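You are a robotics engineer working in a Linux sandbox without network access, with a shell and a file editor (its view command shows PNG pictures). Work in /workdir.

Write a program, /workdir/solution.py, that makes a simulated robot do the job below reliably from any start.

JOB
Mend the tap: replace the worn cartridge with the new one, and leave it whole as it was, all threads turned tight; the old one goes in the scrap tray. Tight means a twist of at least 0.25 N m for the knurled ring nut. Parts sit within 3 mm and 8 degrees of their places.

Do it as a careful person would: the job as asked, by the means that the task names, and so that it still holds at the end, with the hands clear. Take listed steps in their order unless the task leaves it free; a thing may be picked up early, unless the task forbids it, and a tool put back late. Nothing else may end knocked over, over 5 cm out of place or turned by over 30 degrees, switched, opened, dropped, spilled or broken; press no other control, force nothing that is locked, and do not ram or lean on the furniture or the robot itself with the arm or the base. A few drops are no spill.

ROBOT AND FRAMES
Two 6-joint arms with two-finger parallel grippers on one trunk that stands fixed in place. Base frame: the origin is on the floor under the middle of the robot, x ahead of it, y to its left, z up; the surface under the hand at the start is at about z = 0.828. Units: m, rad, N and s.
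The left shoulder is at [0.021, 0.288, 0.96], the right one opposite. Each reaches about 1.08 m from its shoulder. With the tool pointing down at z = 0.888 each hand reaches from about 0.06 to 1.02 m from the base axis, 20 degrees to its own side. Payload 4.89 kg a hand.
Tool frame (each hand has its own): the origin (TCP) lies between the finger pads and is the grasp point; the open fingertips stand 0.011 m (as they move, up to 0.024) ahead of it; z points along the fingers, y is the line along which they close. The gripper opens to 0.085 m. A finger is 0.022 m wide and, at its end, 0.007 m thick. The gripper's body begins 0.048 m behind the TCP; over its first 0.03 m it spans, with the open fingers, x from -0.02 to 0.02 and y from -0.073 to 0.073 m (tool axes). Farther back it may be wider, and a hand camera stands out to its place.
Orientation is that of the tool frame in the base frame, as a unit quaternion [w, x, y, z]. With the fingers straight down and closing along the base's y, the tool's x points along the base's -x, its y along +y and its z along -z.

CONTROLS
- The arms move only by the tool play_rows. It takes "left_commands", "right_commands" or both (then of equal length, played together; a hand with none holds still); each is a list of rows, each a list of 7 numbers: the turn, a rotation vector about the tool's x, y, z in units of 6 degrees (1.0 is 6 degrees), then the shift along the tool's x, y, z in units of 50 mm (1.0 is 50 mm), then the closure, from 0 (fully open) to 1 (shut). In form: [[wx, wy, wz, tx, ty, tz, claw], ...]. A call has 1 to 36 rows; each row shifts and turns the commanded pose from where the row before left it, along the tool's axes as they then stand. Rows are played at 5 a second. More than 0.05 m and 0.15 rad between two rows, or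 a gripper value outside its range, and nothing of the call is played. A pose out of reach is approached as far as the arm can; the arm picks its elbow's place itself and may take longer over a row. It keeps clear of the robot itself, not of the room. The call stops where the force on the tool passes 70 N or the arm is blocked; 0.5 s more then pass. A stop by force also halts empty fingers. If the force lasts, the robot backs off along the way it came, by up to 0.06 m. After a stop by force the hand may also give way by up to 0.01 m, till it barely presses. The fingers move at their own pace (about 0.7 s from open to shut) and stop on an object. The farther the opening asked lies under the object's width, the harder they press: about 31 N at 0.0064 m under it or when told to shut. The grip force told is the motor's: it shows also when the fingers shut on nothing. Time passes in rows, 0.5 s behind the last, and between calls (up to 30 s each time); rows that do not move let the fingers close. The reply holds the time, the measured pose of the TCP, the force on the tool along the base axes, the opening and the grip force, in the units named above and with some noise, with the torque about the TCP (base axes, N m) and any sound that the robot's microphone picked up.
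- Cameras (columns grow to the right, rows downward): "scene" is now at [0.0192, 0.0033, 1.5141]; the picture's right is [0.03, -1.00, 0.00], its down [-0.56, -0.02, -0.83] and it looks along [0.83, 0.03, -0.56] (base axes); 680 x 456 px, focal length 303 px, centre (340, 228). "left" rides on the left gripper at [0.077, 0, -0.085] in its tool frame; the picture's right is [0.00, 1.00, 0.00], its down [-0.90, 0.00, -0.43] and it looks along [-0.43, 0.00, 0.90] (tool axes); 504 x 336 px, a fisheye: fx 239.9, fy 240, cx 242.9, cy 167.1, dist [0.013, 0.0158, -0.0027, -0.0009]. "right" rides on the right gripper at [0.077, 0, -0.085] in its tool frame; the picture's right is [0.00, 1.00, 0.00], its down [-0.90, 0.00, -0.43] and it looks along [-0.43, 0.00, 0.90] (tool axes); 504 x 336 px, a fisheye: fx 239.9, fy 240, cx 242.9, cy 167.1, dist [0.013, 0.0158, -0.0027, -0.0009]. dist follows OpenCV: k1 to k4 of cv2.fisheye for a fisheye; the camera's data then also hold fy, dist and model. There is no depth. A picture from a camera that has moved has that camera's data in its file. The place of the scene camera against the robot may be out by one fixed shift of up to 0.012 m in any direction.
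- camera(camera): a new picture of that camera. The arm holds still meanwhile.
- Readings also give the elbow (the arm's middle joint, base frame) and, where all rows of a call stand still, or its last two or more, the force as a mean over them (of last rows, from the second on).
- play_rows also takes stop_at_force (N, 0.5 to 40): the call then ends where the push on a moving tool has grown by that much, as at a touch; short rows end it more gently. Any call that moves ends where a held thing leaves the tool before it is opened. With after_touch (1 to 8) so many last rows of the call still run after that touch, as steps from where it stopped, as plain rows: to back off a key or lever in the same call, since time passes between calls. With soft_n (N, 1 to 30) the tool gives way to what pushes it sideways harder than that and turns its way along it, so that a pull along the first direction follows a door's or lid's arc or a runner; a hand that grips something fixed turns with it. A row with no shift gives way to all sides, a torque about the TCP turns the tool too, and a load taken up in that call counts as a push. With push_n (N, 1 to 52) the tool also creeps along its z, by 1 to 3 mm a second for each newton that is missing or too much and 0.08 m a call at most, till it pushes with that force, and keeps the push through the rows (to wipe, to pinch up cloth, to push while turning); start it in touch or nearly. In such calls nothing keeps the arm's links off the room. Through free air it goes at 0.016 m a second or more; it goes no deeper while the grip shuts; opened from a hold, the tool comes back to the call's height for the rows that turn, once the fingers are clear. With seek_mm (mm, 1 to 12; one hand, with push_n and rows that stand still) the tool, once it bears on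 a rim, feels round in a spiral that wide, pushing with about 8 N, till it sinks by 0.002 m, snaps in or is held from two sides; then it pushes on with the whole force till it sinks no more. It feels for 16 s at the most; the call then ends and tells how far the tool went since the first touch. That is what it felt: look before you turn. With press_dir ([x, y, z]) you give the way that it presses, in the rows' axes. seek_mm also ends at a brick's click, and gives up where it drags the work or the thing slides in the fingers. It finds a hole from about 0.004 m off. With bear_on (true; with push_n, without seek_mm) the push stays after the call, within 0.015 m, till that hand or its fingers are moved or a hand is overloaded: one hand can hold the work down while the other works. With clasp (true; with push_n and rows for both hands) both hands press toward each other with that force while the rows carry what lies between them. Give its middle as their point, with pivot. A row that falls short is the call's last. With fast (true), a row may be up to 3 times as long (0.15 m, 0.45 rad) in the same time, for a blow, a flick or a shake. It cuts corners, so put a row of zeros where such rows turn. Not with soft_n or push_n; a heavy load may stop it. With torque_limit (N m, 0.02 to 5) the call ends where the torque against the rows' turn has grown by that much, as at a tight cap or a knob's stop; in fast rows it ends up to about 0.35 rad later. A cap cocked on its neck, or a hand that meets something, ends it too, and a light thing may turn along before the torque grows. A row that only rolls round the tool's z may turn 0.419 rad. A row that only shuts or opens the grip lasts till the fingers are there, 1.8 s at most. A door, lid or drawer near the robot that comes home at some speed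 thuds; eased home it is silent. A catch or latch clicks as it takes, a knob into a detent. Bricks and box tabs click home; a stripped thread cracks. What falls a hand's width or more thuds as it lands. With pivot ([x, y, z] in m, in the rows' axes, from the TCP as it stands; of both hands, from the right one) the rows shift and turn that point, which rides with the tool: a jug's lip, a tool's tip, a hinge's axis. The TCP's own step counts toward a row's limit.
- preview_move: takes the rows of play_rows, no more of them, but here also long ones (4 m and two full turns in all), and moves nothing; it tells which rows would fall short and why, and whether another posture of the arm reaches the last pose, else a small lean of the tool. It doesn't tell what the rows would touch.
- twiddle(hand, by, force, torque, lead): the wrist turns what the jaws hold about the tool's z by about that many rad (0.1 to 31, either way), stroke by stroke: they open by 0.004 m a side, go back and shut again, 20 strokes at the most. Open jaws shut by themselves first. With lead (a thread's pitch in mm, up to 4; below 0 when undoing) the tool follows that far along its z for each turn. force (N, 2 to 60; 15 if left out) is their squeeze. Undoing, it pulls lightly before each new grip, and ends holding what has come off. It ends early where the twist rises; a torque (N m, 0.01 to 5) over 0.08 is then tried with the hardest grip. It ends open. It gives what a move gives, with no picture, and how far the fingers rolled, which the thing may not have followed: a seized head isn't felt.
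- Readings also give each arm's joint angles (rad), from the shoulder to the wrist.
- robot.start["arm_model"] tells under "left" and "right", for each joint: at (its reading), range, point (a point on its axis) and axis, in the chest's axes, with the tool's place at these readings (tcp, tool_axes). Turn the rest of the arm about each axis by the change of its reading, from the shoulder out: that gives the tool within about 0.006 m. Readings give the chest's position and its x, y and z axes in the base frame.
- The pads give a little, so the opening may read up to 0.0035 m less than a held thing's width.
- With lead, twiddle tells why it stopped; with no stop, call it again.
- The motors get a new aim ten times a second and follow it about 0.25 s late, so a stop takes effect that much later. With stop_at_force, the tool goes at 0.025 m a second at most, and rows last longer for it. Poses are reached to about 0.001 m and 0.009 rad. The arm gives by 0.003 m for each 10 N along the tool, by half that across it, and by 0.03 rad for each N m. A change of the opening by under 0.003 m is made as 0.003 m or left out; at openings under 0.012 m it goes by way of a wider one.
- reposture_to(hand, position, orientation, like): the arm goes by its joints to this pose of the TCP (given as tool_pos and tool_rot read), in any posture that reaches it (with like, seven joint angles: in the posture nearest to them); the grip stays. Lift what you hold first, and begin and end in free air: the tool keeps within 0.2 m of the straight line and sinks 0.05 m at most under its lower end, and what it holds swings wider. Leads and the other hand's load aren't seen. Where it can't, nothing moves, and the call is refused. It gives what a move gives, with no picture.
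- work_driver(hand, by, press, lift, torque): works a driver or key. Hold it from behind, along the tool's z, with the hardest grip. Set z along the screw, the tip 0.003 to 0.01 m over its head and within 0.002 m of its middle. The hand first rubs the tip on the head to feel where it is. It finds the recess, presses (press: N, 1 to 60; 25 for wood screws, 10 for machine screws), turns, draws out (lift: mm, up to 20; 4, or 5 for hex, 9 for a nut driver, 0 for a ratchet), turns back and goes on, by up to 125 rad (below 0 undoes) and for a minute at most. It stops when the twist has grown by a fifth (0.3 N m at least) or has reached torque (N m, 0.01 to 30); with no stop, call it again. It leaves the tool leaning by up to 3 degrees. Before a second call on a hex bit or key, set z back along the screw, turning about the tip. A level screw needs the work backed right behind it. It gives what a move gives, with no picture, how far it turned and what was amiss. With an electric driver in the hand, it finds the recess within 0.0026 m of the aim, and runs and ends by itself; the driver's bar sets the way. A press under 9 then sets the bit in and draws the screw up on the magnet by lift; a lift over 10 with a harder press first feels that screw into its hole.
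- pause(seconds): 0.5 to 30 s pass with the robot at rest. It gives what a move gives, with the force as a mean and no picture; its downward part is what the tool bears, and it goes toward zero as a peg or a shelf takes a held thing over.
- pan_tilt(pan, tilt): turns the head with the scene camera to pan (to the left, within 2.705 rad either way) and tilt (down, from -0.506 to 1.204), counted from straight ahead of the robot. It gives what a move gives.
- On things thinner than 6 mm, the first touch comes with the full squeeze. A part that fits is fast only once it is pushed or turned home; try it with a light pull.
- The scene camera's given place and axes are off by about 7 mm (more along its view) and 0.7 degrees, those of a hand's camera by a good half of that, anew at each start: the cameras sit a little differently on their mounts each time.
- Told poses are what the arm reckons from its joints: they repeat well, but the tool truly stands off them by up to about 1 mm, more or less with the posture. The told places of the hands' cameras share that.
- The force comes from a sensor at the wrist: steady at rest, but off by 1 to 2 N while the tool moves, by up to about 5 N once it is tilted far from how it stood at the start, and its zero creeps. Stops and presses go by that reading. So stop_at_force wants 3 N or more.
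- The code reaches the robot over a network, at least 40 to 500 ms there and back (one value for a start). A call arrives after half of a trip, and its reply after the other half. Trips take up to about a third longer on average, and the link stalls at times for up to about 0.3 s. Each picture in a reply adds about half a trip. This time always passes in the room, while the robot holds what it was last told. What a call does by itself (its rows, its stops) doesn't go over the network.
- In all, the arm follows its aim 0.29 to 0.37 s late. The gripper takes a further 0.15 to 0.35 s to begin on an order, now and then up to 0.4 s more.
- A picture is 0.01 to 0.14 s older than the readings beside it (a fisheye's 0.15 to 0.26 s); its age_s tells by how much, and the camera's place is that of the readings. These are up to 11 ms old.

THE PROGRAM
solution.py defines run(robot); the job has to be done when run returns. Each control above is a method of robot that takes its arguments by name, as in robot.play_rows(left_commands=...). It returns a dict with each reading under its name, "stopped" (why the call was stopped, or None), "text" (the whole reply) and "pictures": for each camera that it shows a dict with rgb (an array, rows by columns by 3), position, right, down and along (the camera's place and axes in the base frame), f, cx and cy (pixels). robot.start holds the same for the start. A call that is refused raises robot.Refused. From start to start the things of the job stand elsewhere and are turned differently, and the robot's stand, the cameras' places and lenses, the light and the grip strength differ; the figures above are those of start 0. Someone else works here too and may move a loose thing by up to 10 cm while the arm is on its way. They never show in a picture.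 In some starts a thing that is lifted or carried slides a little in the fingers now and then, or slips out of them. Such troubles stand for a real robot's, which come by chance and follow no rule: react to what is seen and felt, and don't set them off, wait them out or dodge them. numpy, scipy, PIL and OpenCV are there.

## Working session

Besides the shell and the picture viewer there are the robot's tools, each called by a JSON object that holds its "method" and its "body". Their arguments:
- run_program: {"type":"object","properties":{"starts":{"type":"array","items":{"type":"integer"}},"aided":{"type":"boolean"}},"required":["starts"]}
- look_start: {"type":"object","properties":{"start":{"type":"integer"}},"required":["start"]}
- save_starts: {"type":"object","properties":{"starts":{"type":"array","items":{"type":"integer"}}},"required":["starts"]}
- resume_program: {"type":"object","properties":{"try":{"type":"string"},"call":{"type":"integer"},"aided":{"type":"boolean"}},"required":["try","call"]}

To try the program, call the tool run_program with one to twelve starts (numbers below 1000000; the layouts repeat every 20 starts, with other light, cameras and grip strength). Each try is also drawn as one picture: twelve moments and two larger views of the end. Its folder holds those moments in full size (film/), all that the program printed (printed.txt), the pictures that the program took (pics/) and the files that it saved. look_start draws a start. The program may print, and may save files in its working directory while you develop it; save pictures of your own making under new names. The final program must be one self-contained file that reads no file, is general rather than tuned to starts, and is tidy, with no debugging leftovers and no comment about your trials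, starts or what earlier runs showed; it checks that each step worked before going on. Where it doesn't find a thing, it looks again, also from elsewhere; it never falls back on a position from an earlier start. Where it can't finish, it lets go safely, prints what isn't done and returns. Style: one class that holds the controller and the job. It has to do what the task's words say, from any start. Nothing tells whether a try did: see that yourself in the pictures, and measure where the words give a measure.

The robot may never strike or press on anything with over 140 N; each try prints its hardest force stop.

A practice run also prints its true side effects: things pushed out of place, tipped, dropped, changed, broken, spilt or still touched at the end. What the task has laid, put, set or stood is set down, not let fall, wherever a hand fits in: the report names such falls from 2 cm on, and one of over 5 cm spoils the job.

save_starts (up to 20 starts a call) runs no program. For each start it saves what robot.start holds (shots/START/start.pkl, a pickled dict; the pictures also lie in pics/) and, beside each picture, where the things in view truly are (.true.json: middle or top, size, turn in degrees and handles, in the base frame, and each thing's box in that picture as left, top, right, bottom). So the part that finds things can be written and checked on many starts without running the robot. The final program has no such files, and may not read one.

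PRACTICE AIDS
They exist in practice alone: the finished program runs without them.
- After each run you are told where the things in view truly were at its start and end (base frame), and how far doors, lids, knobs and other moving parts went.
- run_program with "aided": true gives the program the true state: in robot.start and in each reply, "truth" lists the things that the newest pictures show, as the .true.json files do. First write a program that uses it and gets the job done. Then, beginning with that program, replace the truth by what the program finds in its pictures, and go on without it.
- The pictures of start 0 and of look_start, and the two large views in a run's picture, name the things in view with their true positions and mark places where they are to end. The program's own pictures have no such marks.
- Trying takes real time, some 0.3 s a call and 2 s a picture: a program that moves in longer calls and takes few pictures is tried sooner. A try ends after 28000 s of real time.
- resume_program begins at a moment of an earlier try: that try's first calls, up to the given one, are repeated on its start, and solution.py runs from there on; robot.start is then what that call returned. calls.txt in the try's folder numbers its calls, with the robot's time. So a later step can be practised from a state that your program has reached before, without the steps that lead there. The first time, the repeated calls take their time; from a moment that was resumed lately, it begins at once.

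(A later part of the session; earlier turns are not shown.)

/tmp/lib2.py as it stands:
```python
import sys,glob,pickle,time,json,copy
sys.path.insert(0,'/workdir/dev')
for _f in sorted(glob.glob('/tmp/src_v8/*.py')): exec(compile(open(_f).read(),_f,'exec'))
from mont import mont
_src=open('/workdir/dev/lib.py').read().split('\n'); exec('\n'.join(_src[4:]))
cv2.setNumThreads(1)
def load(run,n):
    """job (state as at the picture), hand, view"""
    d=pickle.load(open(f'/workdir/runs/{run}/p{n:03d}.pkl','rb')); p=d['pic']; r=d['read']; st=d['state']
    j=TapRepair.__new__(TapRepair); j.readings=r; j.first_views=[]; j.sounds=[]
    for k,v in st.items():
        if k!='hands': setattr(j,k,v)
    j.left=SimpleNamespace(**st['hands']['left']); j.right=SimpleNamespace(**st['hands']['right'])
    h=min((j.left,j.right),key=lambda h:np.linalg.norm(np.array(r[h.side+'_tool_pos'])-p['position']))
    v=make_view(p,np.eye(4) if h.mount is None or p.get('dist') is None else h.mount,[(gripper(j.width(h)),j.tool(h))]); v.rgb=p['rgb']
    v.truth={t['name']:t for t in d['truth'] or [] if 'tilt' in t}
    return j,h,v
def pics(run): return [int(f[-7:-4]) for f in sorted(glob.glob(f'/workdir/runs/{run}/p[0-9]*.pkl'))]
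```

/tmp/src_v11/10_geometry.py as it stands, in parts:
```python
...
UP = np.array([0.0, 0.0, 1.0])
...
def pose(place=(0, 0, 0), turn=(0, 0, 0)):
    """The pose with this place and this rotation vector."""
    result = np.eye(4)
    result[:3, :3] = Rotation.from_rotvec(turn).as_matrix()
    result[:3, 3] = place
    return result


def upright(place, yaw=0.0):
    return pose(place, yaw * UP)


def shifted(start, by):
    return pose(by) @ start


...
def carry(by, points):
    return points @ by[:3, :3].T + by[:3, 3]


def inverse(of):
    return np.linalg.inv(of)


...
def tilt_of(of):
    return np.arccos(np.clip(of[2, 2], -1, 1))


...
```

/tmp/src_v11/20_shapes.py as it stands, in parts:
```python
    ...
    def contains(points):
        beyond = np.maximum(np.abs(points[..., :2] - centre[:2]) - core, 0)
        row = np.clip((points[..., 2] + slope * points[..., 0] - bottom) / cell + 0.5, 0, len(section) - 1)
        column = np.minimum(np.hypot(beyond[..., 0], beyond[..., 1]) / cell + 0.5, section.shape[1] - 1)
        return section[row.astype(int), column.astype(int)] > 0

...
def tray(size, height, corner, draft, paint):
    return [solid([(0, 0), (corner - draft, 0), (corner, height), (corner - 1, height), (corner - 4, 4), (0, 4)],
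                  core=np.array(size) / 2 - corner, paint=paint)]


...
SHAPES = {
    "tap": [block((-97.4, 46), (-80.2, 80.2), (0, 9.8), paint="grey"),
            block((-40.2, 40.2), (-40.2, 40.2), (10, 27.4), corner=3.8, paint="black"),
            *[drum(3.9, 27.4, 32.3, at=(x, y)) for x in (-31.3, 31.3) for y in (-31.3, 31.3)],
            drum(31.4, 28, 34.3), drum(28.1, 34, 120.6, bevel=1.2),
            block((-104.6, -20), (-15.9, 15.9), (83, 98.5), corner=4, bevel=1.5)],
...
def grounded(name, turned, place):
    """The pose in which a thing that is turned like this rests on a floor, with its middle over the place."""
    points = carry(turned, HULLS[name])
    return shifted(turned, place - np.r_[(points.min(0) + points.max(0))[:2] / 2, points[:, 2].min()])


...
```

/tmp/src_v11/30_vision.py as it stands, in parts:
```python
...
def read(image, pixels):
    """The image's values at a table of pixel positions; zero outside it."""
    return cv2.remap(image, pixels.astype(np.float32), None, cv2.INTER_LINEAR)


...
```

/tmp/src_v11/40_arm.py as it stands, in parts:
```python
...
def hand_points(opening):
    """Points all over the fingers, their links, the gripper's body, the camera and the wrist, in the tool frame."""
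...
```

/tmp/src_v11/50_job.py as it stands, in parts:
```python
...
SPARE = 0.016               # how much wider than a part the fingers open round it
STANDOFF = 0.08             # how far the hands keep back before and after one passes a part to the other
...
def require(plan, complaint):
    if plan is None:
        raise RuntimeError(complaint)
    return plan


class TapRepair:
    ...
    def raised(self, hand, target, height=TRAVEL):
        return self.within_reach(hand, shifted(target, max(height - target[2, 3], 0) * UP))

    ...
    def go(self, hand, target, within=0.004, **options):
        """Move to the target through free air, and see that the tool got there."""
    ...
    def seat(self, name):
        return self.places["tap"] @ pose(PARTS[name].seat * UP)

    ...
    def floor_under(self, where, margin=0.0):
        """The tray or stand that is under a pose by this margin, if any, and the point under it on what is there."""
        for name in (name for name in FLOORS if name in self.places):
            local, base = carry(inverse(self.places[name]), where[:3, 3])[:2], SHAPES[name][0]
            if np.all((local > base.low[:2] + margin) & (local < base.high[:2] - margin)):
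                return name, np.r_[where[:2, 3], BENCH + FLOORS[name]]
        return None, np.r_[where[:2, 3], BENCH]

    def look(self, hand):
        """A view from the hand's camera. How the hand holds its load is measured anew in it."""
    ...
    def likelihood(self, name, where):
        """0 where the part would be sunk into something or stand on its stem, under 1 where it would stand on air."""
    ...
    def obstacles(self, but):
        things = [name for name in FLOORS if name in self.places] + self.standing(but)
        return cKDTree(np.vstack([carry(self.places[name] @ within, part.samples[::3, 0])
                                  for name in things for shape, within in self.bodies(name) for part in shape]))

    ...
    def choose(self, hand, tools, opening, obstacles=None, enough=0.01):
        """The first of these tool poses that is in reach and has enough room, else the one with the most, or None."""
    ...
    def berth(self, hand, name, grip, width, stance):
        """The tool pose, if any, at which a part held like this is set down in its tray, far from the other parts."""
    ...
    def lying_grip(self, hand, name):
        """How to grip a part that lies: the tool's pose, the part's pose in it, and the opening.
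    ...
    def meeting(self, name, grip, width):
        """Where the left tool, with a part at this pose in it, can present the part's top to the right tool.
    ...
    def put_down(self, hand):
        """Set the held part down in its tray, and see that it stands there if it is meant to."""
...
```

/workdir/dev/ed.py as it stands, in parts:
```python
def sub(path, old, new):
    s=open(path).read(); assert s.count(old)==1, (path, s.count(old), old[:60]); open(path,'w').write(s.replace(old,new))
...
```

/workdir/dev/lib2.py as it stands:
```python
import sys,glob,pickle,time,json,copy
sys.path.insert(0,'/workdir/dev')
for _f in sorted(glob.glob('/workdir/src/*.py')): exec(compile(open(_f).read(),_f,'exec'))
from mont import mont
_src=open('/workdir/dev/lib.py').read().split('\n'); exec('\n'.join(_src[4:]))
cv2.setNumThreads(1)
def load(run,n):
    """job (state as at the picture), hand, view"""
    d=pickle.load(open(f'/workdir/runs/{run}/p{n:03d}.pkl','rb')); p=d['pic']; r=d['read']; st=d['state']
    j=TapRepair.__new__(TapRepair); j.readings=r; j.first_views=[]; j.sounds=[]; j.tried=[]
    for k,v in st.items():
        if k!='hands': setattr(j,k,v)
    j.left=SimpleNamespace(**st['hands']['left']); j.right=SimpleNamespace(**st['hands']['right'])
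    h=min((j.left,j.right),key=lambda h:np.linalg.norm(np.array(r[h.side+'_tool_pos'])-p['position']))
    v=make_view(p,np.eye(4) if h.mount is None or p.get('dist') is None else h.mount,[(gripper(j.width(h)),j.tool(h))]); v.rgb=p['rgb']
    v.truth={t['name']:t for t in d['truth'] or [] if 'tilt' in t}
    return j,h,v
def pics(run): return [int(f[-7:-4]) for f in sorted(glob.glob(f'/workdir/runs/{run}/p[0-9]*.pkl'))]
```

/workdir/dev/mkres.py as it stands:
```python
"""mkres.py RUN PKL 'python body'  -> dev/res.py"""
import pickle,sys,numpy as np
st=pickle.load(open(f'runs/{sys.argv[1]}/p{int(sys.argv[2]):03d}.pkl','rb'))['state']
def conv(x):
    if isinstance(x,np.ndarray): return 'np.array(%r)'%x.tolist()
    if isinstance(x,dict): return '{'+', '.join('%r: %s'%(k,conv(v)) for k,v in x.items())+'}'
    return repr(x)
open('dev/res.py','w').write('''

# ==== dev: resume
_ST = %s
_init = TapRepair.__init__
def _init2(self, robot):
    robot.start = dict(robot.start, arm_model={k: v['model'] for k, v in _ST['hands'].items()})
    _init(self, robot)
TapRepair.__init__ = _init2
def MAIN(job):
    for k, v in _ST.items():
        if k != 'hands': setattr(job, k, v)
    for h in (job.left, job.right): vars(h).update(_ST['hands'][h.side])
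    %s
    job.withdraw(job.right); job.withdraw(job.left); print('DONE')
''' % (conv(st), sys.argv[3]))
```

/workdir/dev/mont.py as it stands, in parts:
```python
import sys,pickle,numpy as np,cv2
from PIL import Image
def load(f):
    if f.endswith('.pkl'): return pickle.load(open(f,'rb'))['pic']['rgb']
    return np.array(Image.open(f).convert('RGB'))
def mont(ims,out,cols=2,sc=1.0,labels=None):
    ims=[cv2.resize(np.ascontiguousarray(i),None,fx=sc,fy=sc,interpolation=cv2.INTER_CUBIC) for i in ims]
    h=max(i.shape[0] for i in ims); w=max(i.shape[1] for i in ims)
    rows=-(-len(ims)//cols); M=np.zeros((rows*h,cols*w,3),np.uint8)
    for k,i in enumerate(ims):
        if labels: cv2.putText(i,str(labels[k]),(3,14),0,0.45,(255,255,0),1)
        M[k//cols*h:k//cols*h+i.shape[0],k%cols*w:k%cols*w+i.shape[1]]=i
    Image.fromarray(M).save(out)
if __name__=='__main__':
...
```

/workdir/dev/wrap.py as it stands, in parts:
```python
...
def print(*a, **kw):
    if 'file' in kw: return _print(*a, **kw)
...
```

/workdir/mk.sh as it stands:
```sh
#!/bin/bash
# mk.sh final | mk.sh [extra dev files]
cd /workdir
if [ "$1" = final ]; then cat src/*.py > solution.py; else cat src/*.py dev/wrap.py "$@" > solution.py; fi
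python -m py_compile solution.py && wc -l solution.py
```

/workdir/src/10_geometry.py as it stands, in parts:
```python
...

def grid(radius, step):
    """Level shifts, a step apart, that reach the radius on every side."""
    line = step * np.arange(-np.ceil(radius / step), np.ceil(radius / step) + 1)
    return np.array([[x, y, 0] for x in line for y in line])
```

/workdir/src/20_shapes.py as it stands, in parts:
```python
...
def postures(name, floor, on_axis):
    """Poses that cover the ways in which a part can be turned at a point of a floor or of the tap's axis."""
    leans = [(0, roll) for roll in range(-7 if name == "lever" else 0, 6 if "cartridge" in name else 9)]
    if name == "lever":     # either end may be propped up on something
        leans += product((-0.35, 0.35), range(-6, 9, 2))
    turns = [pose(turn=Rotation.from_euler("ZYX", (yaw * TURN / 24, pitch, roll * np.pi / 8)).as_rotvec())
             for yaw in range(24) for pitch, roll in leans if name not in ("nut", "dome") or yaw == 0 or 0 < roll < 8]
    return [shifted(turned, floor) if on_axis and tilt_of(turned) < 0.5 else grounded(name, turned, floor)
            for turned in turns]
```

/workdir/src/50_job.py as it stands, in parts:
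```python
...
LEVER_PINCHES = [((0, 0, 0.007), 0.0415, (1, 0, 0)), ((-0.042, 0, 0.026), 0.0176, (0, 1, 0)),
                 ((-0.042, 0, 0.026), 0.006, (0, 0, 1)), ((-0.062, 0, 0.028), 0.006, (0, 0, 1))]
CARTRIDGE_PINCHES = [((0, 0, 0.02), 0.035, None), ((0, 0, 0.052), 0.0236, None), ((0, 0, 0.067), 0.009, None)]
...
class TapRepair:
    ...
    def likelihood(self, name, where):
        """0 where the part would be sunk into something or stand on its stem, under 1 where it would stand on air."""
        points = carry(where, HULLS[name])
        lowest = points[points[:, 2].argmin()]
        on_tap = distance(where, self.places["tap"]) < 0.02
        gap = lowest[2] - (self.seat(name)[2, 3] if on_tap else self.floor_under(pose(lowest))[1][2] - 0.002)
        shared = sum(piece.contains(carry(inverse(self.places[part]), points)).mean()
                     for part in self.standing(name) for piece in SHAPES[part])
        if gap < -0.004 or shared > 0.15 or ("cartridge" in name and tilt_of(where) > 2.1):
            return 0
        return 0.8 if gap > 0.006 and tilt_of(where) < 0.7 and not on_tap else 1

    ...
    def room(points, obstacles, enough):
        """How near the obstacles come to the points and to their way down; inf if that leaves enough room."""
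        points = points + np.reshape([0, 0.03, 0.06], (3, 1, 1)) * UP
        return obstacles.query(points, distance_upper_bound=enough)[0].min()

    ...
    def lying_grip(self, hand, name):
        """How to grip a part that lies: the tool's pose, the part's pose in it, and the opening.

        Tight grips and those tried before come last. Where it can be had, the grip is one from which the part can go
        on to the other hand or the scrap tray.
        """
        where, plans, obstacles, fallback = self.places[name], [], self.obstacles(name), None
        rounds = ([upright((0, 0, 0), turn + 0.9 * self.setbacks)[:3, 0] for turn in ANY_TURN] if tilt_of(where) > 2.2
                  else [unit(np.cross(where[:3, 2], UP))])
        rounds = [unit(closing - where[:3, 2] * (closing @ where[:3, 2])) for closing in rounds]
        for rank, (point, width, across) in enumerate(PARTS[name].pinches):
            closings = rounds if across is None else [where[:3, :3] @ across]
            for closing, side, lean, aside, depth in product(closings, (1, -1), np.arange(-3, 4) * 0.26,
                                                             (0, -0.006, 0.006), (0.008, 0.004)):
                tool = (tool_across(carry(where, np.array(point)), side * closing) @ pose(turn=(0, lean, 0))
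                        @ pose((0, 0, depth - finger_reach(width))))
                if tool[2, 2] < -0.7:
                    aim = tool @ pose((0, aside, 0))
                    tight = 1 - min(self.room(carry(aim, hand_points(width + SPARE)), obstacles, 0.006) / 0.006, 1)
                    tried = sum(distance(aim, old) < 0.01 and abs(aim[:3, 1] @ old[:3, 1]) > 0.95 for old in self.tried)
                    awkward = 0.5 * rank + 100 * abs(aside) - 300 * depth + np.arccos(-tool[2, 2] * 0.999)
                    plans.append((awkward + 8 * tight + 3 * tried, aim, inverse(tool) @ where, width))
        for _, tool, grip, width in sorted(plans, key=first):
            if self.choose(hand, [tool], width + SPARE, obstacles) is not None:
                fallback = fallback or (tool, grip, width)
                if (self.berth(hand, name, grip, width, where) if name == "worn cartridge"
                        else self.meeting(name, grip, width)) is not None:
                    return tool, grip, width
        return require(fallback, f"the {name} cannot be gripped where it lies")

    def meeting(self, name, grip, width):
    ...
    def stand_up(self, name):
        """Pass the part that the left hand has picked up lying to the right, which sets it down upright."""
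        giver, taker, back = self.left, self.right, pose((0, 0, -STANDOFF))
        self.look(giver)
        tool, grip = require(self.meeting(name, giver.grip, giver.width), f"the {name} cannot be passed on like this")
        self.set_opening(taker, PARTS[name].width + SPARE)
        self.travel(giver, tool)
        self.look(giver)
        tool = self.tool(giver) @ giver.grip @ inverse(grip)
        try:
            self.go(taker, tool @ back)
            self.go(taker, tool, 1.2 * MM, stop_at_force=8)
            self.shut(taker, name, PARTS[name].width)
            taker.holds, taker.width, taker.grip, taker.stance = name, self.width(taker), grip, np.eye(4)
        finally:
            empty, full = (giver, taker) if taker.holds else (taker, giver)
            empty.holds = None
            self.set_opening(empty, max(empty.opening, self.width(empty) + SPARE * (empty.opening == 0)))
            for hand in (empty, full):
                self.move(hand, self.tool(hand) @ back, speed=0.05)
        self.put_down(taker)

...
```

View /workdir/view/a.png

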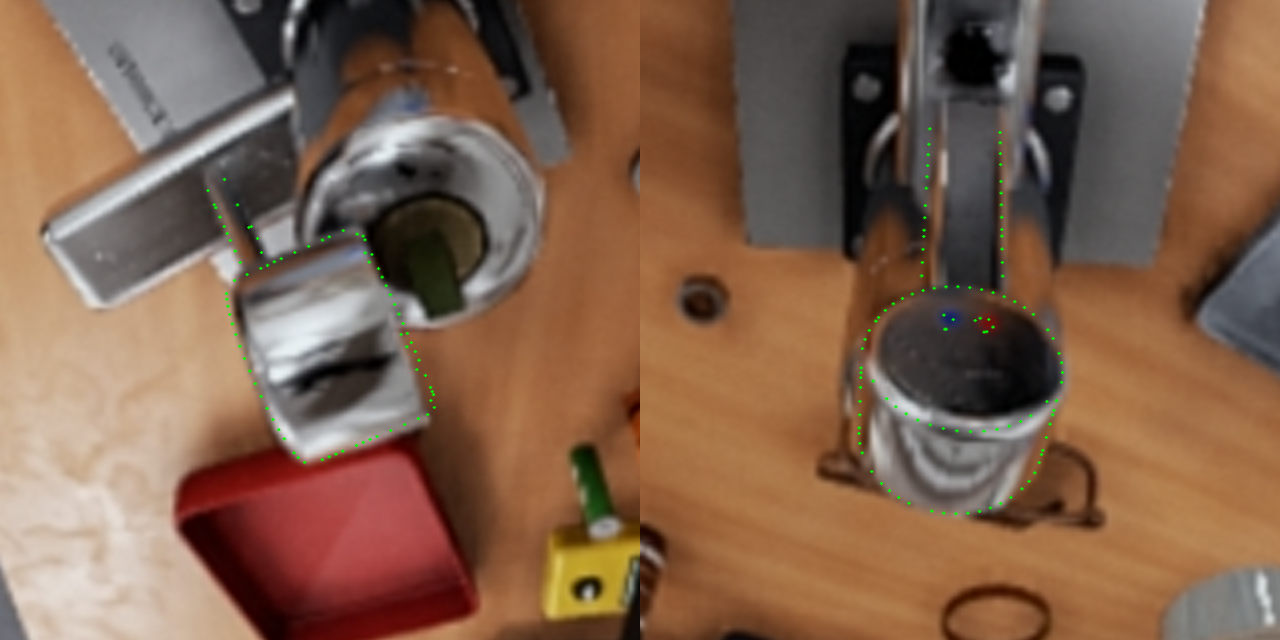

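```bash
cd /workdir && export OMP_NUM_THREADS=1 OPENBLAS_NUM_THREADS=1 && cat dev/ed.py && cat > /tmp/e.py <<'E'
exec(open('dev/ed.py').read())
sub(S,'''    if name == "lever":     # either end may be propped up on something
        leans += product((-0.35, 0.35), range(-6, 9, 2))
''','''    if name == "lever":     # either end may be propped up on something, and it can hang on the tap by its hub
        leans += [*product((-0.35, 0.35), range(-6, 9, 2)), *product((-0.8, -1.3) * on_axis, (-1, 0, 1))]
''')
sub(S,'''    return [shifted(turned, floor) if on_axis and tilt_of(turned) < 0.5 else grounded(name, turned, floor)
            for turned in turns]''','''    return [shifted(turned, floor) if on_axis and (name == "lever" or tilt_of(turned) < 0.5)
            else grounded(name, turned, floor) for turned in turns]''')
sub(J,'''        gap = lowest[2] - (self.seat(name)[2, 3] if on_tap else self.floor_under(pose(lowest))[1][2] - 0.002)
''','''        gap = (where - self.seat(name))[2, 3] if on_tap else lowest[2] - self.floor_under(pose(lowest))[1][2] + 0.002
''')
sub(J,'''                 ((-0.042, 0, 0.026), 0.006, (0, 0, 1)), ((-0.062, 0, 0.028), 0.006, (0, 0, 1))]''',
'''                 ((-0.042, 0, 0.026), 0.006, (0, 0, 1)), ((-0.062, 0, 0.028), 0.006, (0, 0, 1)),
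                 ((0, 0, 0.016), 0.0415, (0, 1, 0))]''')
sub(G,'''def grid(radius, step):''','''def way_down(points):
    """The points, and where they pass when they are lowered to their places."""
    return points + np.reshape([0, 0.03, 0.06], (3, 1, 1)) * UP


def grid(radius, step):''')
sub(J,'''        points = points + np.reshape([0, 0.03, 0.06], (3, 1, 1)) * UP
        return obstacles.query(points, distance_upper_bound=enough)[0].min()''','''        return obstacles.query(way_down(points), distance_upper_bound=enough)[0].min()''')
sub(J,'''        Tight grips and those tried before come last. Where it can be had, the grip is one from which the part can go
        on to the other hand or the scrap tray.
''','''        Tight grips and those tried before come last. Where it can be had, the grip is one from which the part can go
        on to the other hand or straight to its tray.
''')
sub(J,'''            if self.choose(hand, [tool], width + SPARE, obstacles) is not None:
                fallback = fallback or (tool, grip, width)
                if (self.berth(hand, name, grip, width, where) if name == "worn cartridge"
                        else self.meeting(name, grip, width)) is not None:
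                    return tool, grip, width
        return require(fallback, f"the {name} cannot be gripped where it lies")
''','''            swept = carry(inverse(where), way_down(carry(tool, hand_points(width + SPARE))))
            if (not any(piece.contains(swept).any() for piece in SHAPES[name])
                    and self.choose(hand, [tool], width + SPARE, obstacles) is not None):
                fallback = fallback or (tool, grip, width)
                if (self.berth(hand, name, grip, width, where) is not None if name == "worn cartridge"
                        else self.meeting(name, grip, width) or self.can_right(name, grip, width)):
                    return tool, grip, width
        return require(fallback, f"the {name} cannot be gripped where it lies")

    def can_right(self, name, grip, width):
        """Whether the left hand can itself set a part down upright that it holds like this."""
        return grip[2, 2] < -0.7 and self.berth(self.left, name, grip, width, np.eye(4)) is not None
''')
sub(J,'''        """Pass the part that the left hand has picked up lying to the right, which sets it down upright."""
        giver, taker, back = self.left, self.right, pose((0, 0, -STANDOFF))
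        self.look(giver)
        tool, grip = require(self.meeting(name, giver.grip, giver.width), f"the {name} cannot be passed on like this")
''','''        """Set the part that the left hand has picked up lying down upright, as a rule by way of the right hand."""
        giver, taker, back = self.left, self.right, pose((0, 0, -STANDOFF))
        self.look(giver)
        plan = self.meeting(name, giver.grip, giver.width)
        if plan is None and self.can_right(name, giver.grip, giver.width):
            giver.stance = np.eye(4)
            self.go(giver, self.raised(giver, self.tool(giver), self.tool(giver)[2, 3] + 0.06))
            return self.put_down(giver)
        tool, grip = require(plan, f"the {name} cannot be passed on like this")
''')
E
python /tmp/e.py && cat > dev/t10.py <<'E'
exec(open('/workdir/dev/lib2.py').read())
j,h,v=load('044_start201',78)
w=np.load('/tmp/w201.npy'); j.places['lever']=w
print(j.likelihood('lever',w))
t=time.time(); tool,grip,width=j.lying_grip(j.left,'lever'); print(time.time()-t)
print(tool,inverse(grip),width,j.meeting('lever',grip,width) is not None,j.can_right('lever',grip,width))
print(j.berth(j.left,'lever',grip,width,np.eye(4)))
E
python dev/t10.py; python dev/i1.py lever 044_start201 2>&1 | head -2
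```

```text
def sub(path, old, new):
    s=open(path).read(); assert s.count(old)==1, (path, s.count(old), old[:60]); open(path,'w').write(s.replace(old,new))
def between(path, a, b, new):
    s=open(path).read(); i=s.index(a); j=s.index(b,i); open(path,'w').write(s[:i]+new+s[j:])
G,S,V,J,W='src/10_geometry.py','src/20_shapes.py','src/30_vision.py','src/50_job.py','dev/wrap.py'
1
0.5428280830383301
[[-0.65 -0.39  0.65  0.73]
 [-0.29  0.92  0.26  0.05]
 [-0.7  -0.02 -0.71  1.01]
 [ 0.    0.    0.    1.  ]] [[-0.8  -0.   -0.59  0.01]
 [-0.    1.    0.    0.  ]
 [ 0.59  0.   -0.8   0.03]
 [ 0.    0.    0.    1.  ]] 0.0415 False True
[[ 0.8  -0.05  0.59  0.63]
 [-0.04 -1.   -0.03  0.4 ]
 [ 0.59  0.   -0.8   0.86]
 [ 0.    0.    0.    1.  ]]
Traceback (most recent call last):
  File "/workdir/dev/i1.py", line 18, in <module>
```

```bash
cd /workdir && export OMP_NUM_THREADS=1 OPENBLAS_NUM_THREADS=1 && timeout 100 python dev/i1.py lever 044_start201 2>&1 | head -12; grep -n "^ *6[5-9]\|^ *70" runs/044_start201/calls.txt | head
```

```text
Traceback (most recent call last):
  File "/workdir/dev/i1.py", line 18, in <module>
    t=time.time(); s,w=j.inspect(h,name,point)
                       ~~~~~~~~~^^^^^^^^^^^^^^
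  File "/workdir/src/50_job.py", line 454, in inspect
    found = locate(views, SHAPES[name], postures(name, floor, on_tap), shifts)
                                        ~~~~~~~~^^^^^^^^^^^^^^^^^^^^^
  File "/workdir/src/20_shapes.py", line 129, in postures
    leans += [*product((-0.35, 0.35), range(-6, 9, 2)), *product((-0.8, -1.3) * on_axis, (-1, 0, 1))]
                                                                 ~~~~~~~~~~~~~^~~~~~~~~
TypeError: can't multiply sequence by non-int of type 'numpy.bool'
65:65 111.8 s play_rows
66:66 113.6 s play_rows
67:67 116.2 s pause
68:68 117.5 s play_rows
69:69 119.3 s play_rows
70:70 120.3 s play_rows
```

```bash
cd /workdir && export OMP_NUM_THREADS=1 OPENBLAS_NUM_THREADS=1 && cat > /tmp/e.py <<'E'
exec(open('dev/ed.py').read())
sub(S,'''    if name == "lever":     # either end may be propped up on something, and it can hang on the tap by its hub
        leans += [*product((-0.35, 0.35), range(-6, 9, 2)), *product((-0.8, -1.3) * on_axis, (-1, 0, 1))]
''','''    if name == "lever":                 # either end may be propped up on something
        leans += product((-0.35, 0.35), range(-6, 9, 2))
    if name == "lever" and on_axis:     # it may hang on the tap by its hub
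        leans += product((-0.8, -1.3), (-1, 0, 1))
''')
E
python /tmp/e.py; timeout 40 python dev/i1.py lever 044_start201 2>&1 | head -1
python dev/mkres.py 044_start201 74 'job.left.views=[]; job.left.opening=0; job.attempt("lever", lambda: job.put_away(job.left, "lever")); job.attempt("lever on", lambda: job.press_on("lever"))' && ./mk.sh dev/res.py
```

```text
044_start201 78 lever tap old 0.24 new 0.59 TRUE  e1 tilt 81/83 2 7s
1591 solution.py
```

{"method": "resume_program", "body": {"try": "044_start201", "call": 67, "aided": true}}

```text
start 201: the program ran to its end; ended at 270 s after 90 calls; force stops 0; side effects: none; picture: runs/045_start201/film.png
truly, at the start (base frame, m): spare mixer tap middle [0.739, 0.056, 0.895], turned -65.0 degrees; new cartridge middle [0.748, 0.244, 0.868], turned -97.0 degrees; cover dome middle [0.766, 0.069, 0.964], turned -65.0 degrees; tap lever middle [0.737, 0.055, 0.999], turned -65.0 degrees; scrap tray top [0.757, -0.202, 0.832], turned -68.0 degrees; tap parts tray middle [0.694, 0.322, 0.834], turned -93.0 degrees
truly, at the end (base frame, m): spare mixer tap middle [0.739, 0.056, 0.895], turned -65.0 degrees; new cartridge middle [0.748, 0.244, 0.868], turned -97.0 degrees; cover dome middle [0.766, 0.069, 0.964], turned -65.0 degrees; tap lever middle [0.737, 0.055, 0.999], turned -65.0 degrees; scrap tray top [0.757, -0.202, 0.832], turned -68.0 degrees
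truly, parts that move: battery tester test button slides from 0 (shut) to 3 (open) mm: -0 at the start, -0 to -0 on the way, -0 at the end; ultraviolet box lid turns from 0 (shut) to 100 (open) degrees: -0 at the start, -0 to -0 on the way, -0 at the end; ultraviolet box start button slides from 0 (shut) to 3 (open) mm: -0 at the start, -0 to -0 on the way, -0 at the end; top right bench drawer slides from 0 (shut) to 380 (open) mm: 0 at the start, 0 to 0 on the way, 0 at the end; top centre bench drawer slides from 0 (shut) to 380 (open) mm: 0 at the start, 0 to 0 on the way, 0 at the end; middle centre bench drawer slides from 0 (shut) to 380 (open) mm: 0 at the start, 0 to 0 on the way, 0 at the end; ultrasonic cleaner start button slides from 0 (shut) to 3 (open) mm: -0 at the start, -0 to -0 on the way, -0 at the end
t 270.1 calls 90 cpu 12 troubles 0 DONE
```

```bash
cd /workdir && cut -c1-190 runs/045_start201/log.txt | head -75
```

```text
  1 t118  > pick_up left lever
  1 t118   > find left lever
  3 t120     . l 1 at [ 766.3   68.5 1051.5] F [-0.2  0.9 -0.5] Tz 0.02 w84.7  
  4 t125     . l 18 at [ 751.6   82.8 1093.7] F [ 0.2 -0.1 -0.6] Tz -0.02 w85.1  
  5 t126     . l 1 stop_a=6 at [ 750.3   82.6 1093.8] F [-0.2 -0.2 -0.5] Tz 0.01 w84.7  
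  8 t131     . l 16 at [ 706.5   57.  1093.6] F [-0.3  0.7 -0.6] Tz 0.0 w84.7  
  9 t132     . l 1 stop_a=6 at [ 706.7   56.2 1093.5] F [-0.5  1.4 -0.2] Tz -0.03 w84.7  
 11 t133    = inspect left lever at [735.9  57.1 998. ] q0.50 err [-1.9  0.2  1.4] yaw 3.7 tilt 79.2/83 cpu8
 11 t133   > lying_grip left lever
 13 t144   . l 5 at [ 734.    55.7 1051.3] F [-1.7  2.1 -0.8] Tz -0.24 w58.1  
 14 t146   . l 1 at [ 734.2   54.  1040.2] F [-1.3  2.   0.3] Tz -0.21 w58.1  
 15 t147   . l 1 stop_a=8 at [ 733.9   54.7 1011.6] F [-1.   1.8 -0.2] Tz -0.18 w58.1  
 17 t151   . l 5 stop_a=20 at [ 734.4   54.5 1023.7] F [-1.2  2.1 -1.7] Tz -0.24 w41.6  
 18 t152   . l 1 stop_a=10 at [ 733.4   54.7 1032.1] F [-0.9  1.9 -2.3] Tz -0.2 w41.6  
 19 t154   . l 1 stop_a=10 at [ 734.5   54.8 1039.3] F [-1.4  1.3 -1.3] Tz -0.17 w41.6  
 19 t154   > stand_up lever
 21 t155    = measure_grip left lever q0.58 grip [-9.1 -0.  27.4] [32.5 -0.4] err [-2.1 -0.1  0.4] yaw 1.4 tilt 79.4/83 PRIOR [-2.3  0.3  0.4] yaw 0.9 tilt 79.4/83 cpu0
 22 t156    . l 4 at [ 734.1   55.1 1099.9] F [-1.3  2.3 -1.9] Tz -0.25 w41.6  
 22 t156    > put_down left
 23 t162     . l 21 at [ 628.3  394.7 1050.3] F [ 0.7  0.6 -1.2] Tz 0.02 w41.6  
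 24 t163     . l 2 at [ 629.6  394.9 1018.5] F [ 0.1  0.6 -1. ] Tz 0.02 w41.6  
 26 t164     = measure_grip left lever q0.62 grip [-9.1  0.2 26.9] [32.5 -0.6] err [ 0.1 -1.1  2.7] yaw 0.8 tilt 34.6/38 PRIOR [ 0.1 -1.2  2.2] yaw 0.3 tilt 34.6/38 cpu0
 26 t164     = measure parts tray True q0.83 err [ 0.4 -0.5  0.5] yaw 0.2 tilt 0.0/0 cpu0
 27 t165     . l 2 at [ 629.5  395.  1051.6] F [ 0.1  0.3 -1.6] Tz 0.02 w41.6  
 28 t167     . l 5 at [ 630.  395. 1052.] F [-0.3  1.  -2.4] Tz -0.06 w41.6  
 29 t169     . l 6 at [630.7 394.6 950.4] F [-0.9  1.3 -0.8] Tz -0.08 w41.6  
 30 t171     . l 6 at [630.1 394.7 884.9] F [-1.4  1.6 -1.2] Tz -0.11 w41.6  
 31 t174     . l 18 stop_a=3.5 at [630.7 394.9 860.6] F [-0.7  1.3 -0.3] Tz -0.06 w41.6 the force on the tool changed by a 
 33 t178     . l 5 at [607.8 395.8 893.5] F [-0.5  0.9 -1. ] Tz -0.06 w57.7  
 34 t178     . l 1 at [607.6 395.7 923.8] F [-1.1  2.5 -0.8] Tz -0.18 w57.7  
 36 t180     = measure lever True q0.75 err [-1.3 -0.8  0.5] yaw -1.2 tilt 0.0/0 cpu0
 38 t182   . l 4 at [ 607.3  396.1 1051.2] F [-0.4  1.3 -0.7] Tz -0.09 w57.7  
 39 t184   . l 5 at [ 637.7  394.6 1052. ] F [-0.7 -0.1 -0.2] Tz 0.01 w57.7  
 40 t186   . l 4 at [637.6 395.1 932.8] F [ 0.1  1.6 -0.1] Tz 0.01 w57.7  
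 42 t187   = measure lever True q0.80 err [-0.   0.1  0.5] yaw 0.2 tilt 0.0/0 cpu0
 43 t188   . l 1 at [638.3 395.8 906.9] F [ 0.1  1.1 -0.3] Tz 0.02 w57.7  
 44 t191   . l 2 stop_a=8 at [638.7 395.2 857.1] F [0.2 0.4 0. ] Tz 0.02 w57.7  
 46 t195   . l 5 stop_a=20 at [638.3 395.1 868.5] F [ 0.   0.7 -2. ] Tz 0.0 w41.6  
 47 t196   . l 2 stop_a=10 at [639.6 395.1 893.5] F [ 0.4  0.9 -1.4] Tz 0.0 w41.6  
 48 t198   . l 2 stop_a=10 at [638.3 395.2 917.5] F [-0.3  0.1 -1.6] Tz 0.0 w41.6  
 48 t198  > put_down left
 49 t200   . l 7 at [ 637.8  395.2 1051.3] F [-0.1  0.7 -2. ] Tz 0.02 w41.6  
 50 t205   . l 19 at [ 695.1  390.5 1052.4] F [ 0.6  0.6 -1.6] Tz 0.01 w41.6  
 51 t207   . l 6 at [695.7 391.  947.2] F [-0.2  0.8 -1. ] Tz 0.02 w41.6  
 53 t208   = measure_grip left lever q0.61 grip [-0.2 -0.1 25.7] [-0.   0.2] err [ 1.   0.2 -0.1] yaw 0.4 tilt 0.2/0 PRIOR [0.8 0.4 0.4] yaw 0.1 tilt 0.2/0 cpu0
 53 t208   = measure parts tray True q0.62 err [ 1.3 -1.2  0.5] yaw 0.7 tilt 0.0/0 cpu0
 54 t210   . l 1 at [695.6 391.  947.4] F [ 0.   0.8 -1. ] Tz 0.01 w41.6  
 55 t212   . l 6 at [695.6 390.2 882.3] F [-0.1  0.9 -1.9] Tz 0.01 w41.6  
 56 t215   . l 18 stop_a=3.5 at [695.7 390.3 858.3] F [0.  0.5 0.6] Tz 0.01 w41.6 the force on the tool changed by a 
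 58 t218   . l 5 at [695.4 390.2 898.4] F [0.4 0.5 0.1] Tz 0.01 w57.7  
 59 t219   . l 1 at [695.  390.1 928. ] F [ 0.3  0.5 -0.3] Tz 0.0 w57.7  
 61 t220   = measure lever True q0.75 err [-0.7 -0.8  0.5] yaw -0.3 tilt 0.0/0 cpu0
 62 t223  . l 2 stop_a=18 at [695.4 390.2 983.6] F [-0.2  0.4 -1. ] Tz 0.0 w57.7  
 62 t223  > press_on lever
 62 t223   > offer left lever
 62 t223    > pick_up left lever
 64 t225     . l 2 at [696.5 390.3 931.9] F [ 0.   0.4 -0.5] Tz -0.01 w57.7  
 66 t226     = measure lever True q0.70 err [-0.8 -0.6  0.5] yaw -0.3 tilt 0.0/0 cpu0
 67 t228     . l 1 at [695.6 390.5 907.4] F [0.2 0.6 0.1] Tz 0.01 w57.7  
 68 t230     . l 2 stop_a=8 at [696.1 390.4 856.3] F [ 0.   0.4 -0.1] Tz 0.03 w57.7  
 70 t234     . l 5 stop_a=20 at [696.1 390.6 868.5] F [ 0.1  0.9 -1.8] Tz 0.0 w41.6  
 71 t236     . l 2 stop_a=10 at [696.3 390.4 892.5] F [ 0.4  0.2 -1.2] Tz 0.0 w41.6  
 72 t238     . l 2 stop_a=10 at [695.5 390.4 916.3] F [-0.5  0.7 -1.2] Tz -0.01 w41.6  
 73 t240    . l 5 at [717.2 292.7 916.3] F [ 0.   0.9 -1.7] Tz 0.0 w41.6  
 74 t242    . l 7 at [ 717.   292.3 1051.7] F [-0.4  0.8 -1.2] Tz 0.0 w41.6  
 75 t245    . l 12 at [ 765.9   69.4 1051.9] F [ 0.5  1.1 -1.3] Tz 0.0 w41.6  
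 77 t246    = measure_grip left lever q0.55 grip [-0.1  0.2 23.7] [ 0.3 -0.3] err [-0.3 -0.7  0.1] yaw -0.2 tilt 0.3/0 PRIOR [-0.4 -0.5 -0.5] yaw -0.4 tilt 0.3/0 cpu0
 77 t246    = measure tap True q0.66 err [-1.  -0.4  0.5] yaw 0.2 tilt 0.0/0 cpu0
 78 t248    . l 2 at [ 765.9   69.1 1029.6] F [ 0.1  0.7 -0.8] Tz 0.0 w41.6  
 78 t248    = gap left 24.9 cpu0
 79 t251    . l 15 stop_a=6 at [ 766.3   68.6 1006.8] F [0.  0.5 0.9] Tz 0.03 w41.6 the force on the tool changed by a 
 79 t251    = gap left 2.1 cpu0
 81 t254   . l 2 at [ 765.7   68.5 1052.8] F [-0.4  0.8 -1.3] Tz -0.01 w57.7  
 83 t259   . l 19 stop_a=26 at [ 765.3   68.3 1033. ] F [-2.6  0.9  3.3] Tz 0.03 w22.7 the force on the tool changed by a snap
 84 t260    . l 1 stop_a=18 at [ 765.4   68.8 1041.5] F [ 0.1  1.1 -1.2] Tz 0.02 w22.4  
```

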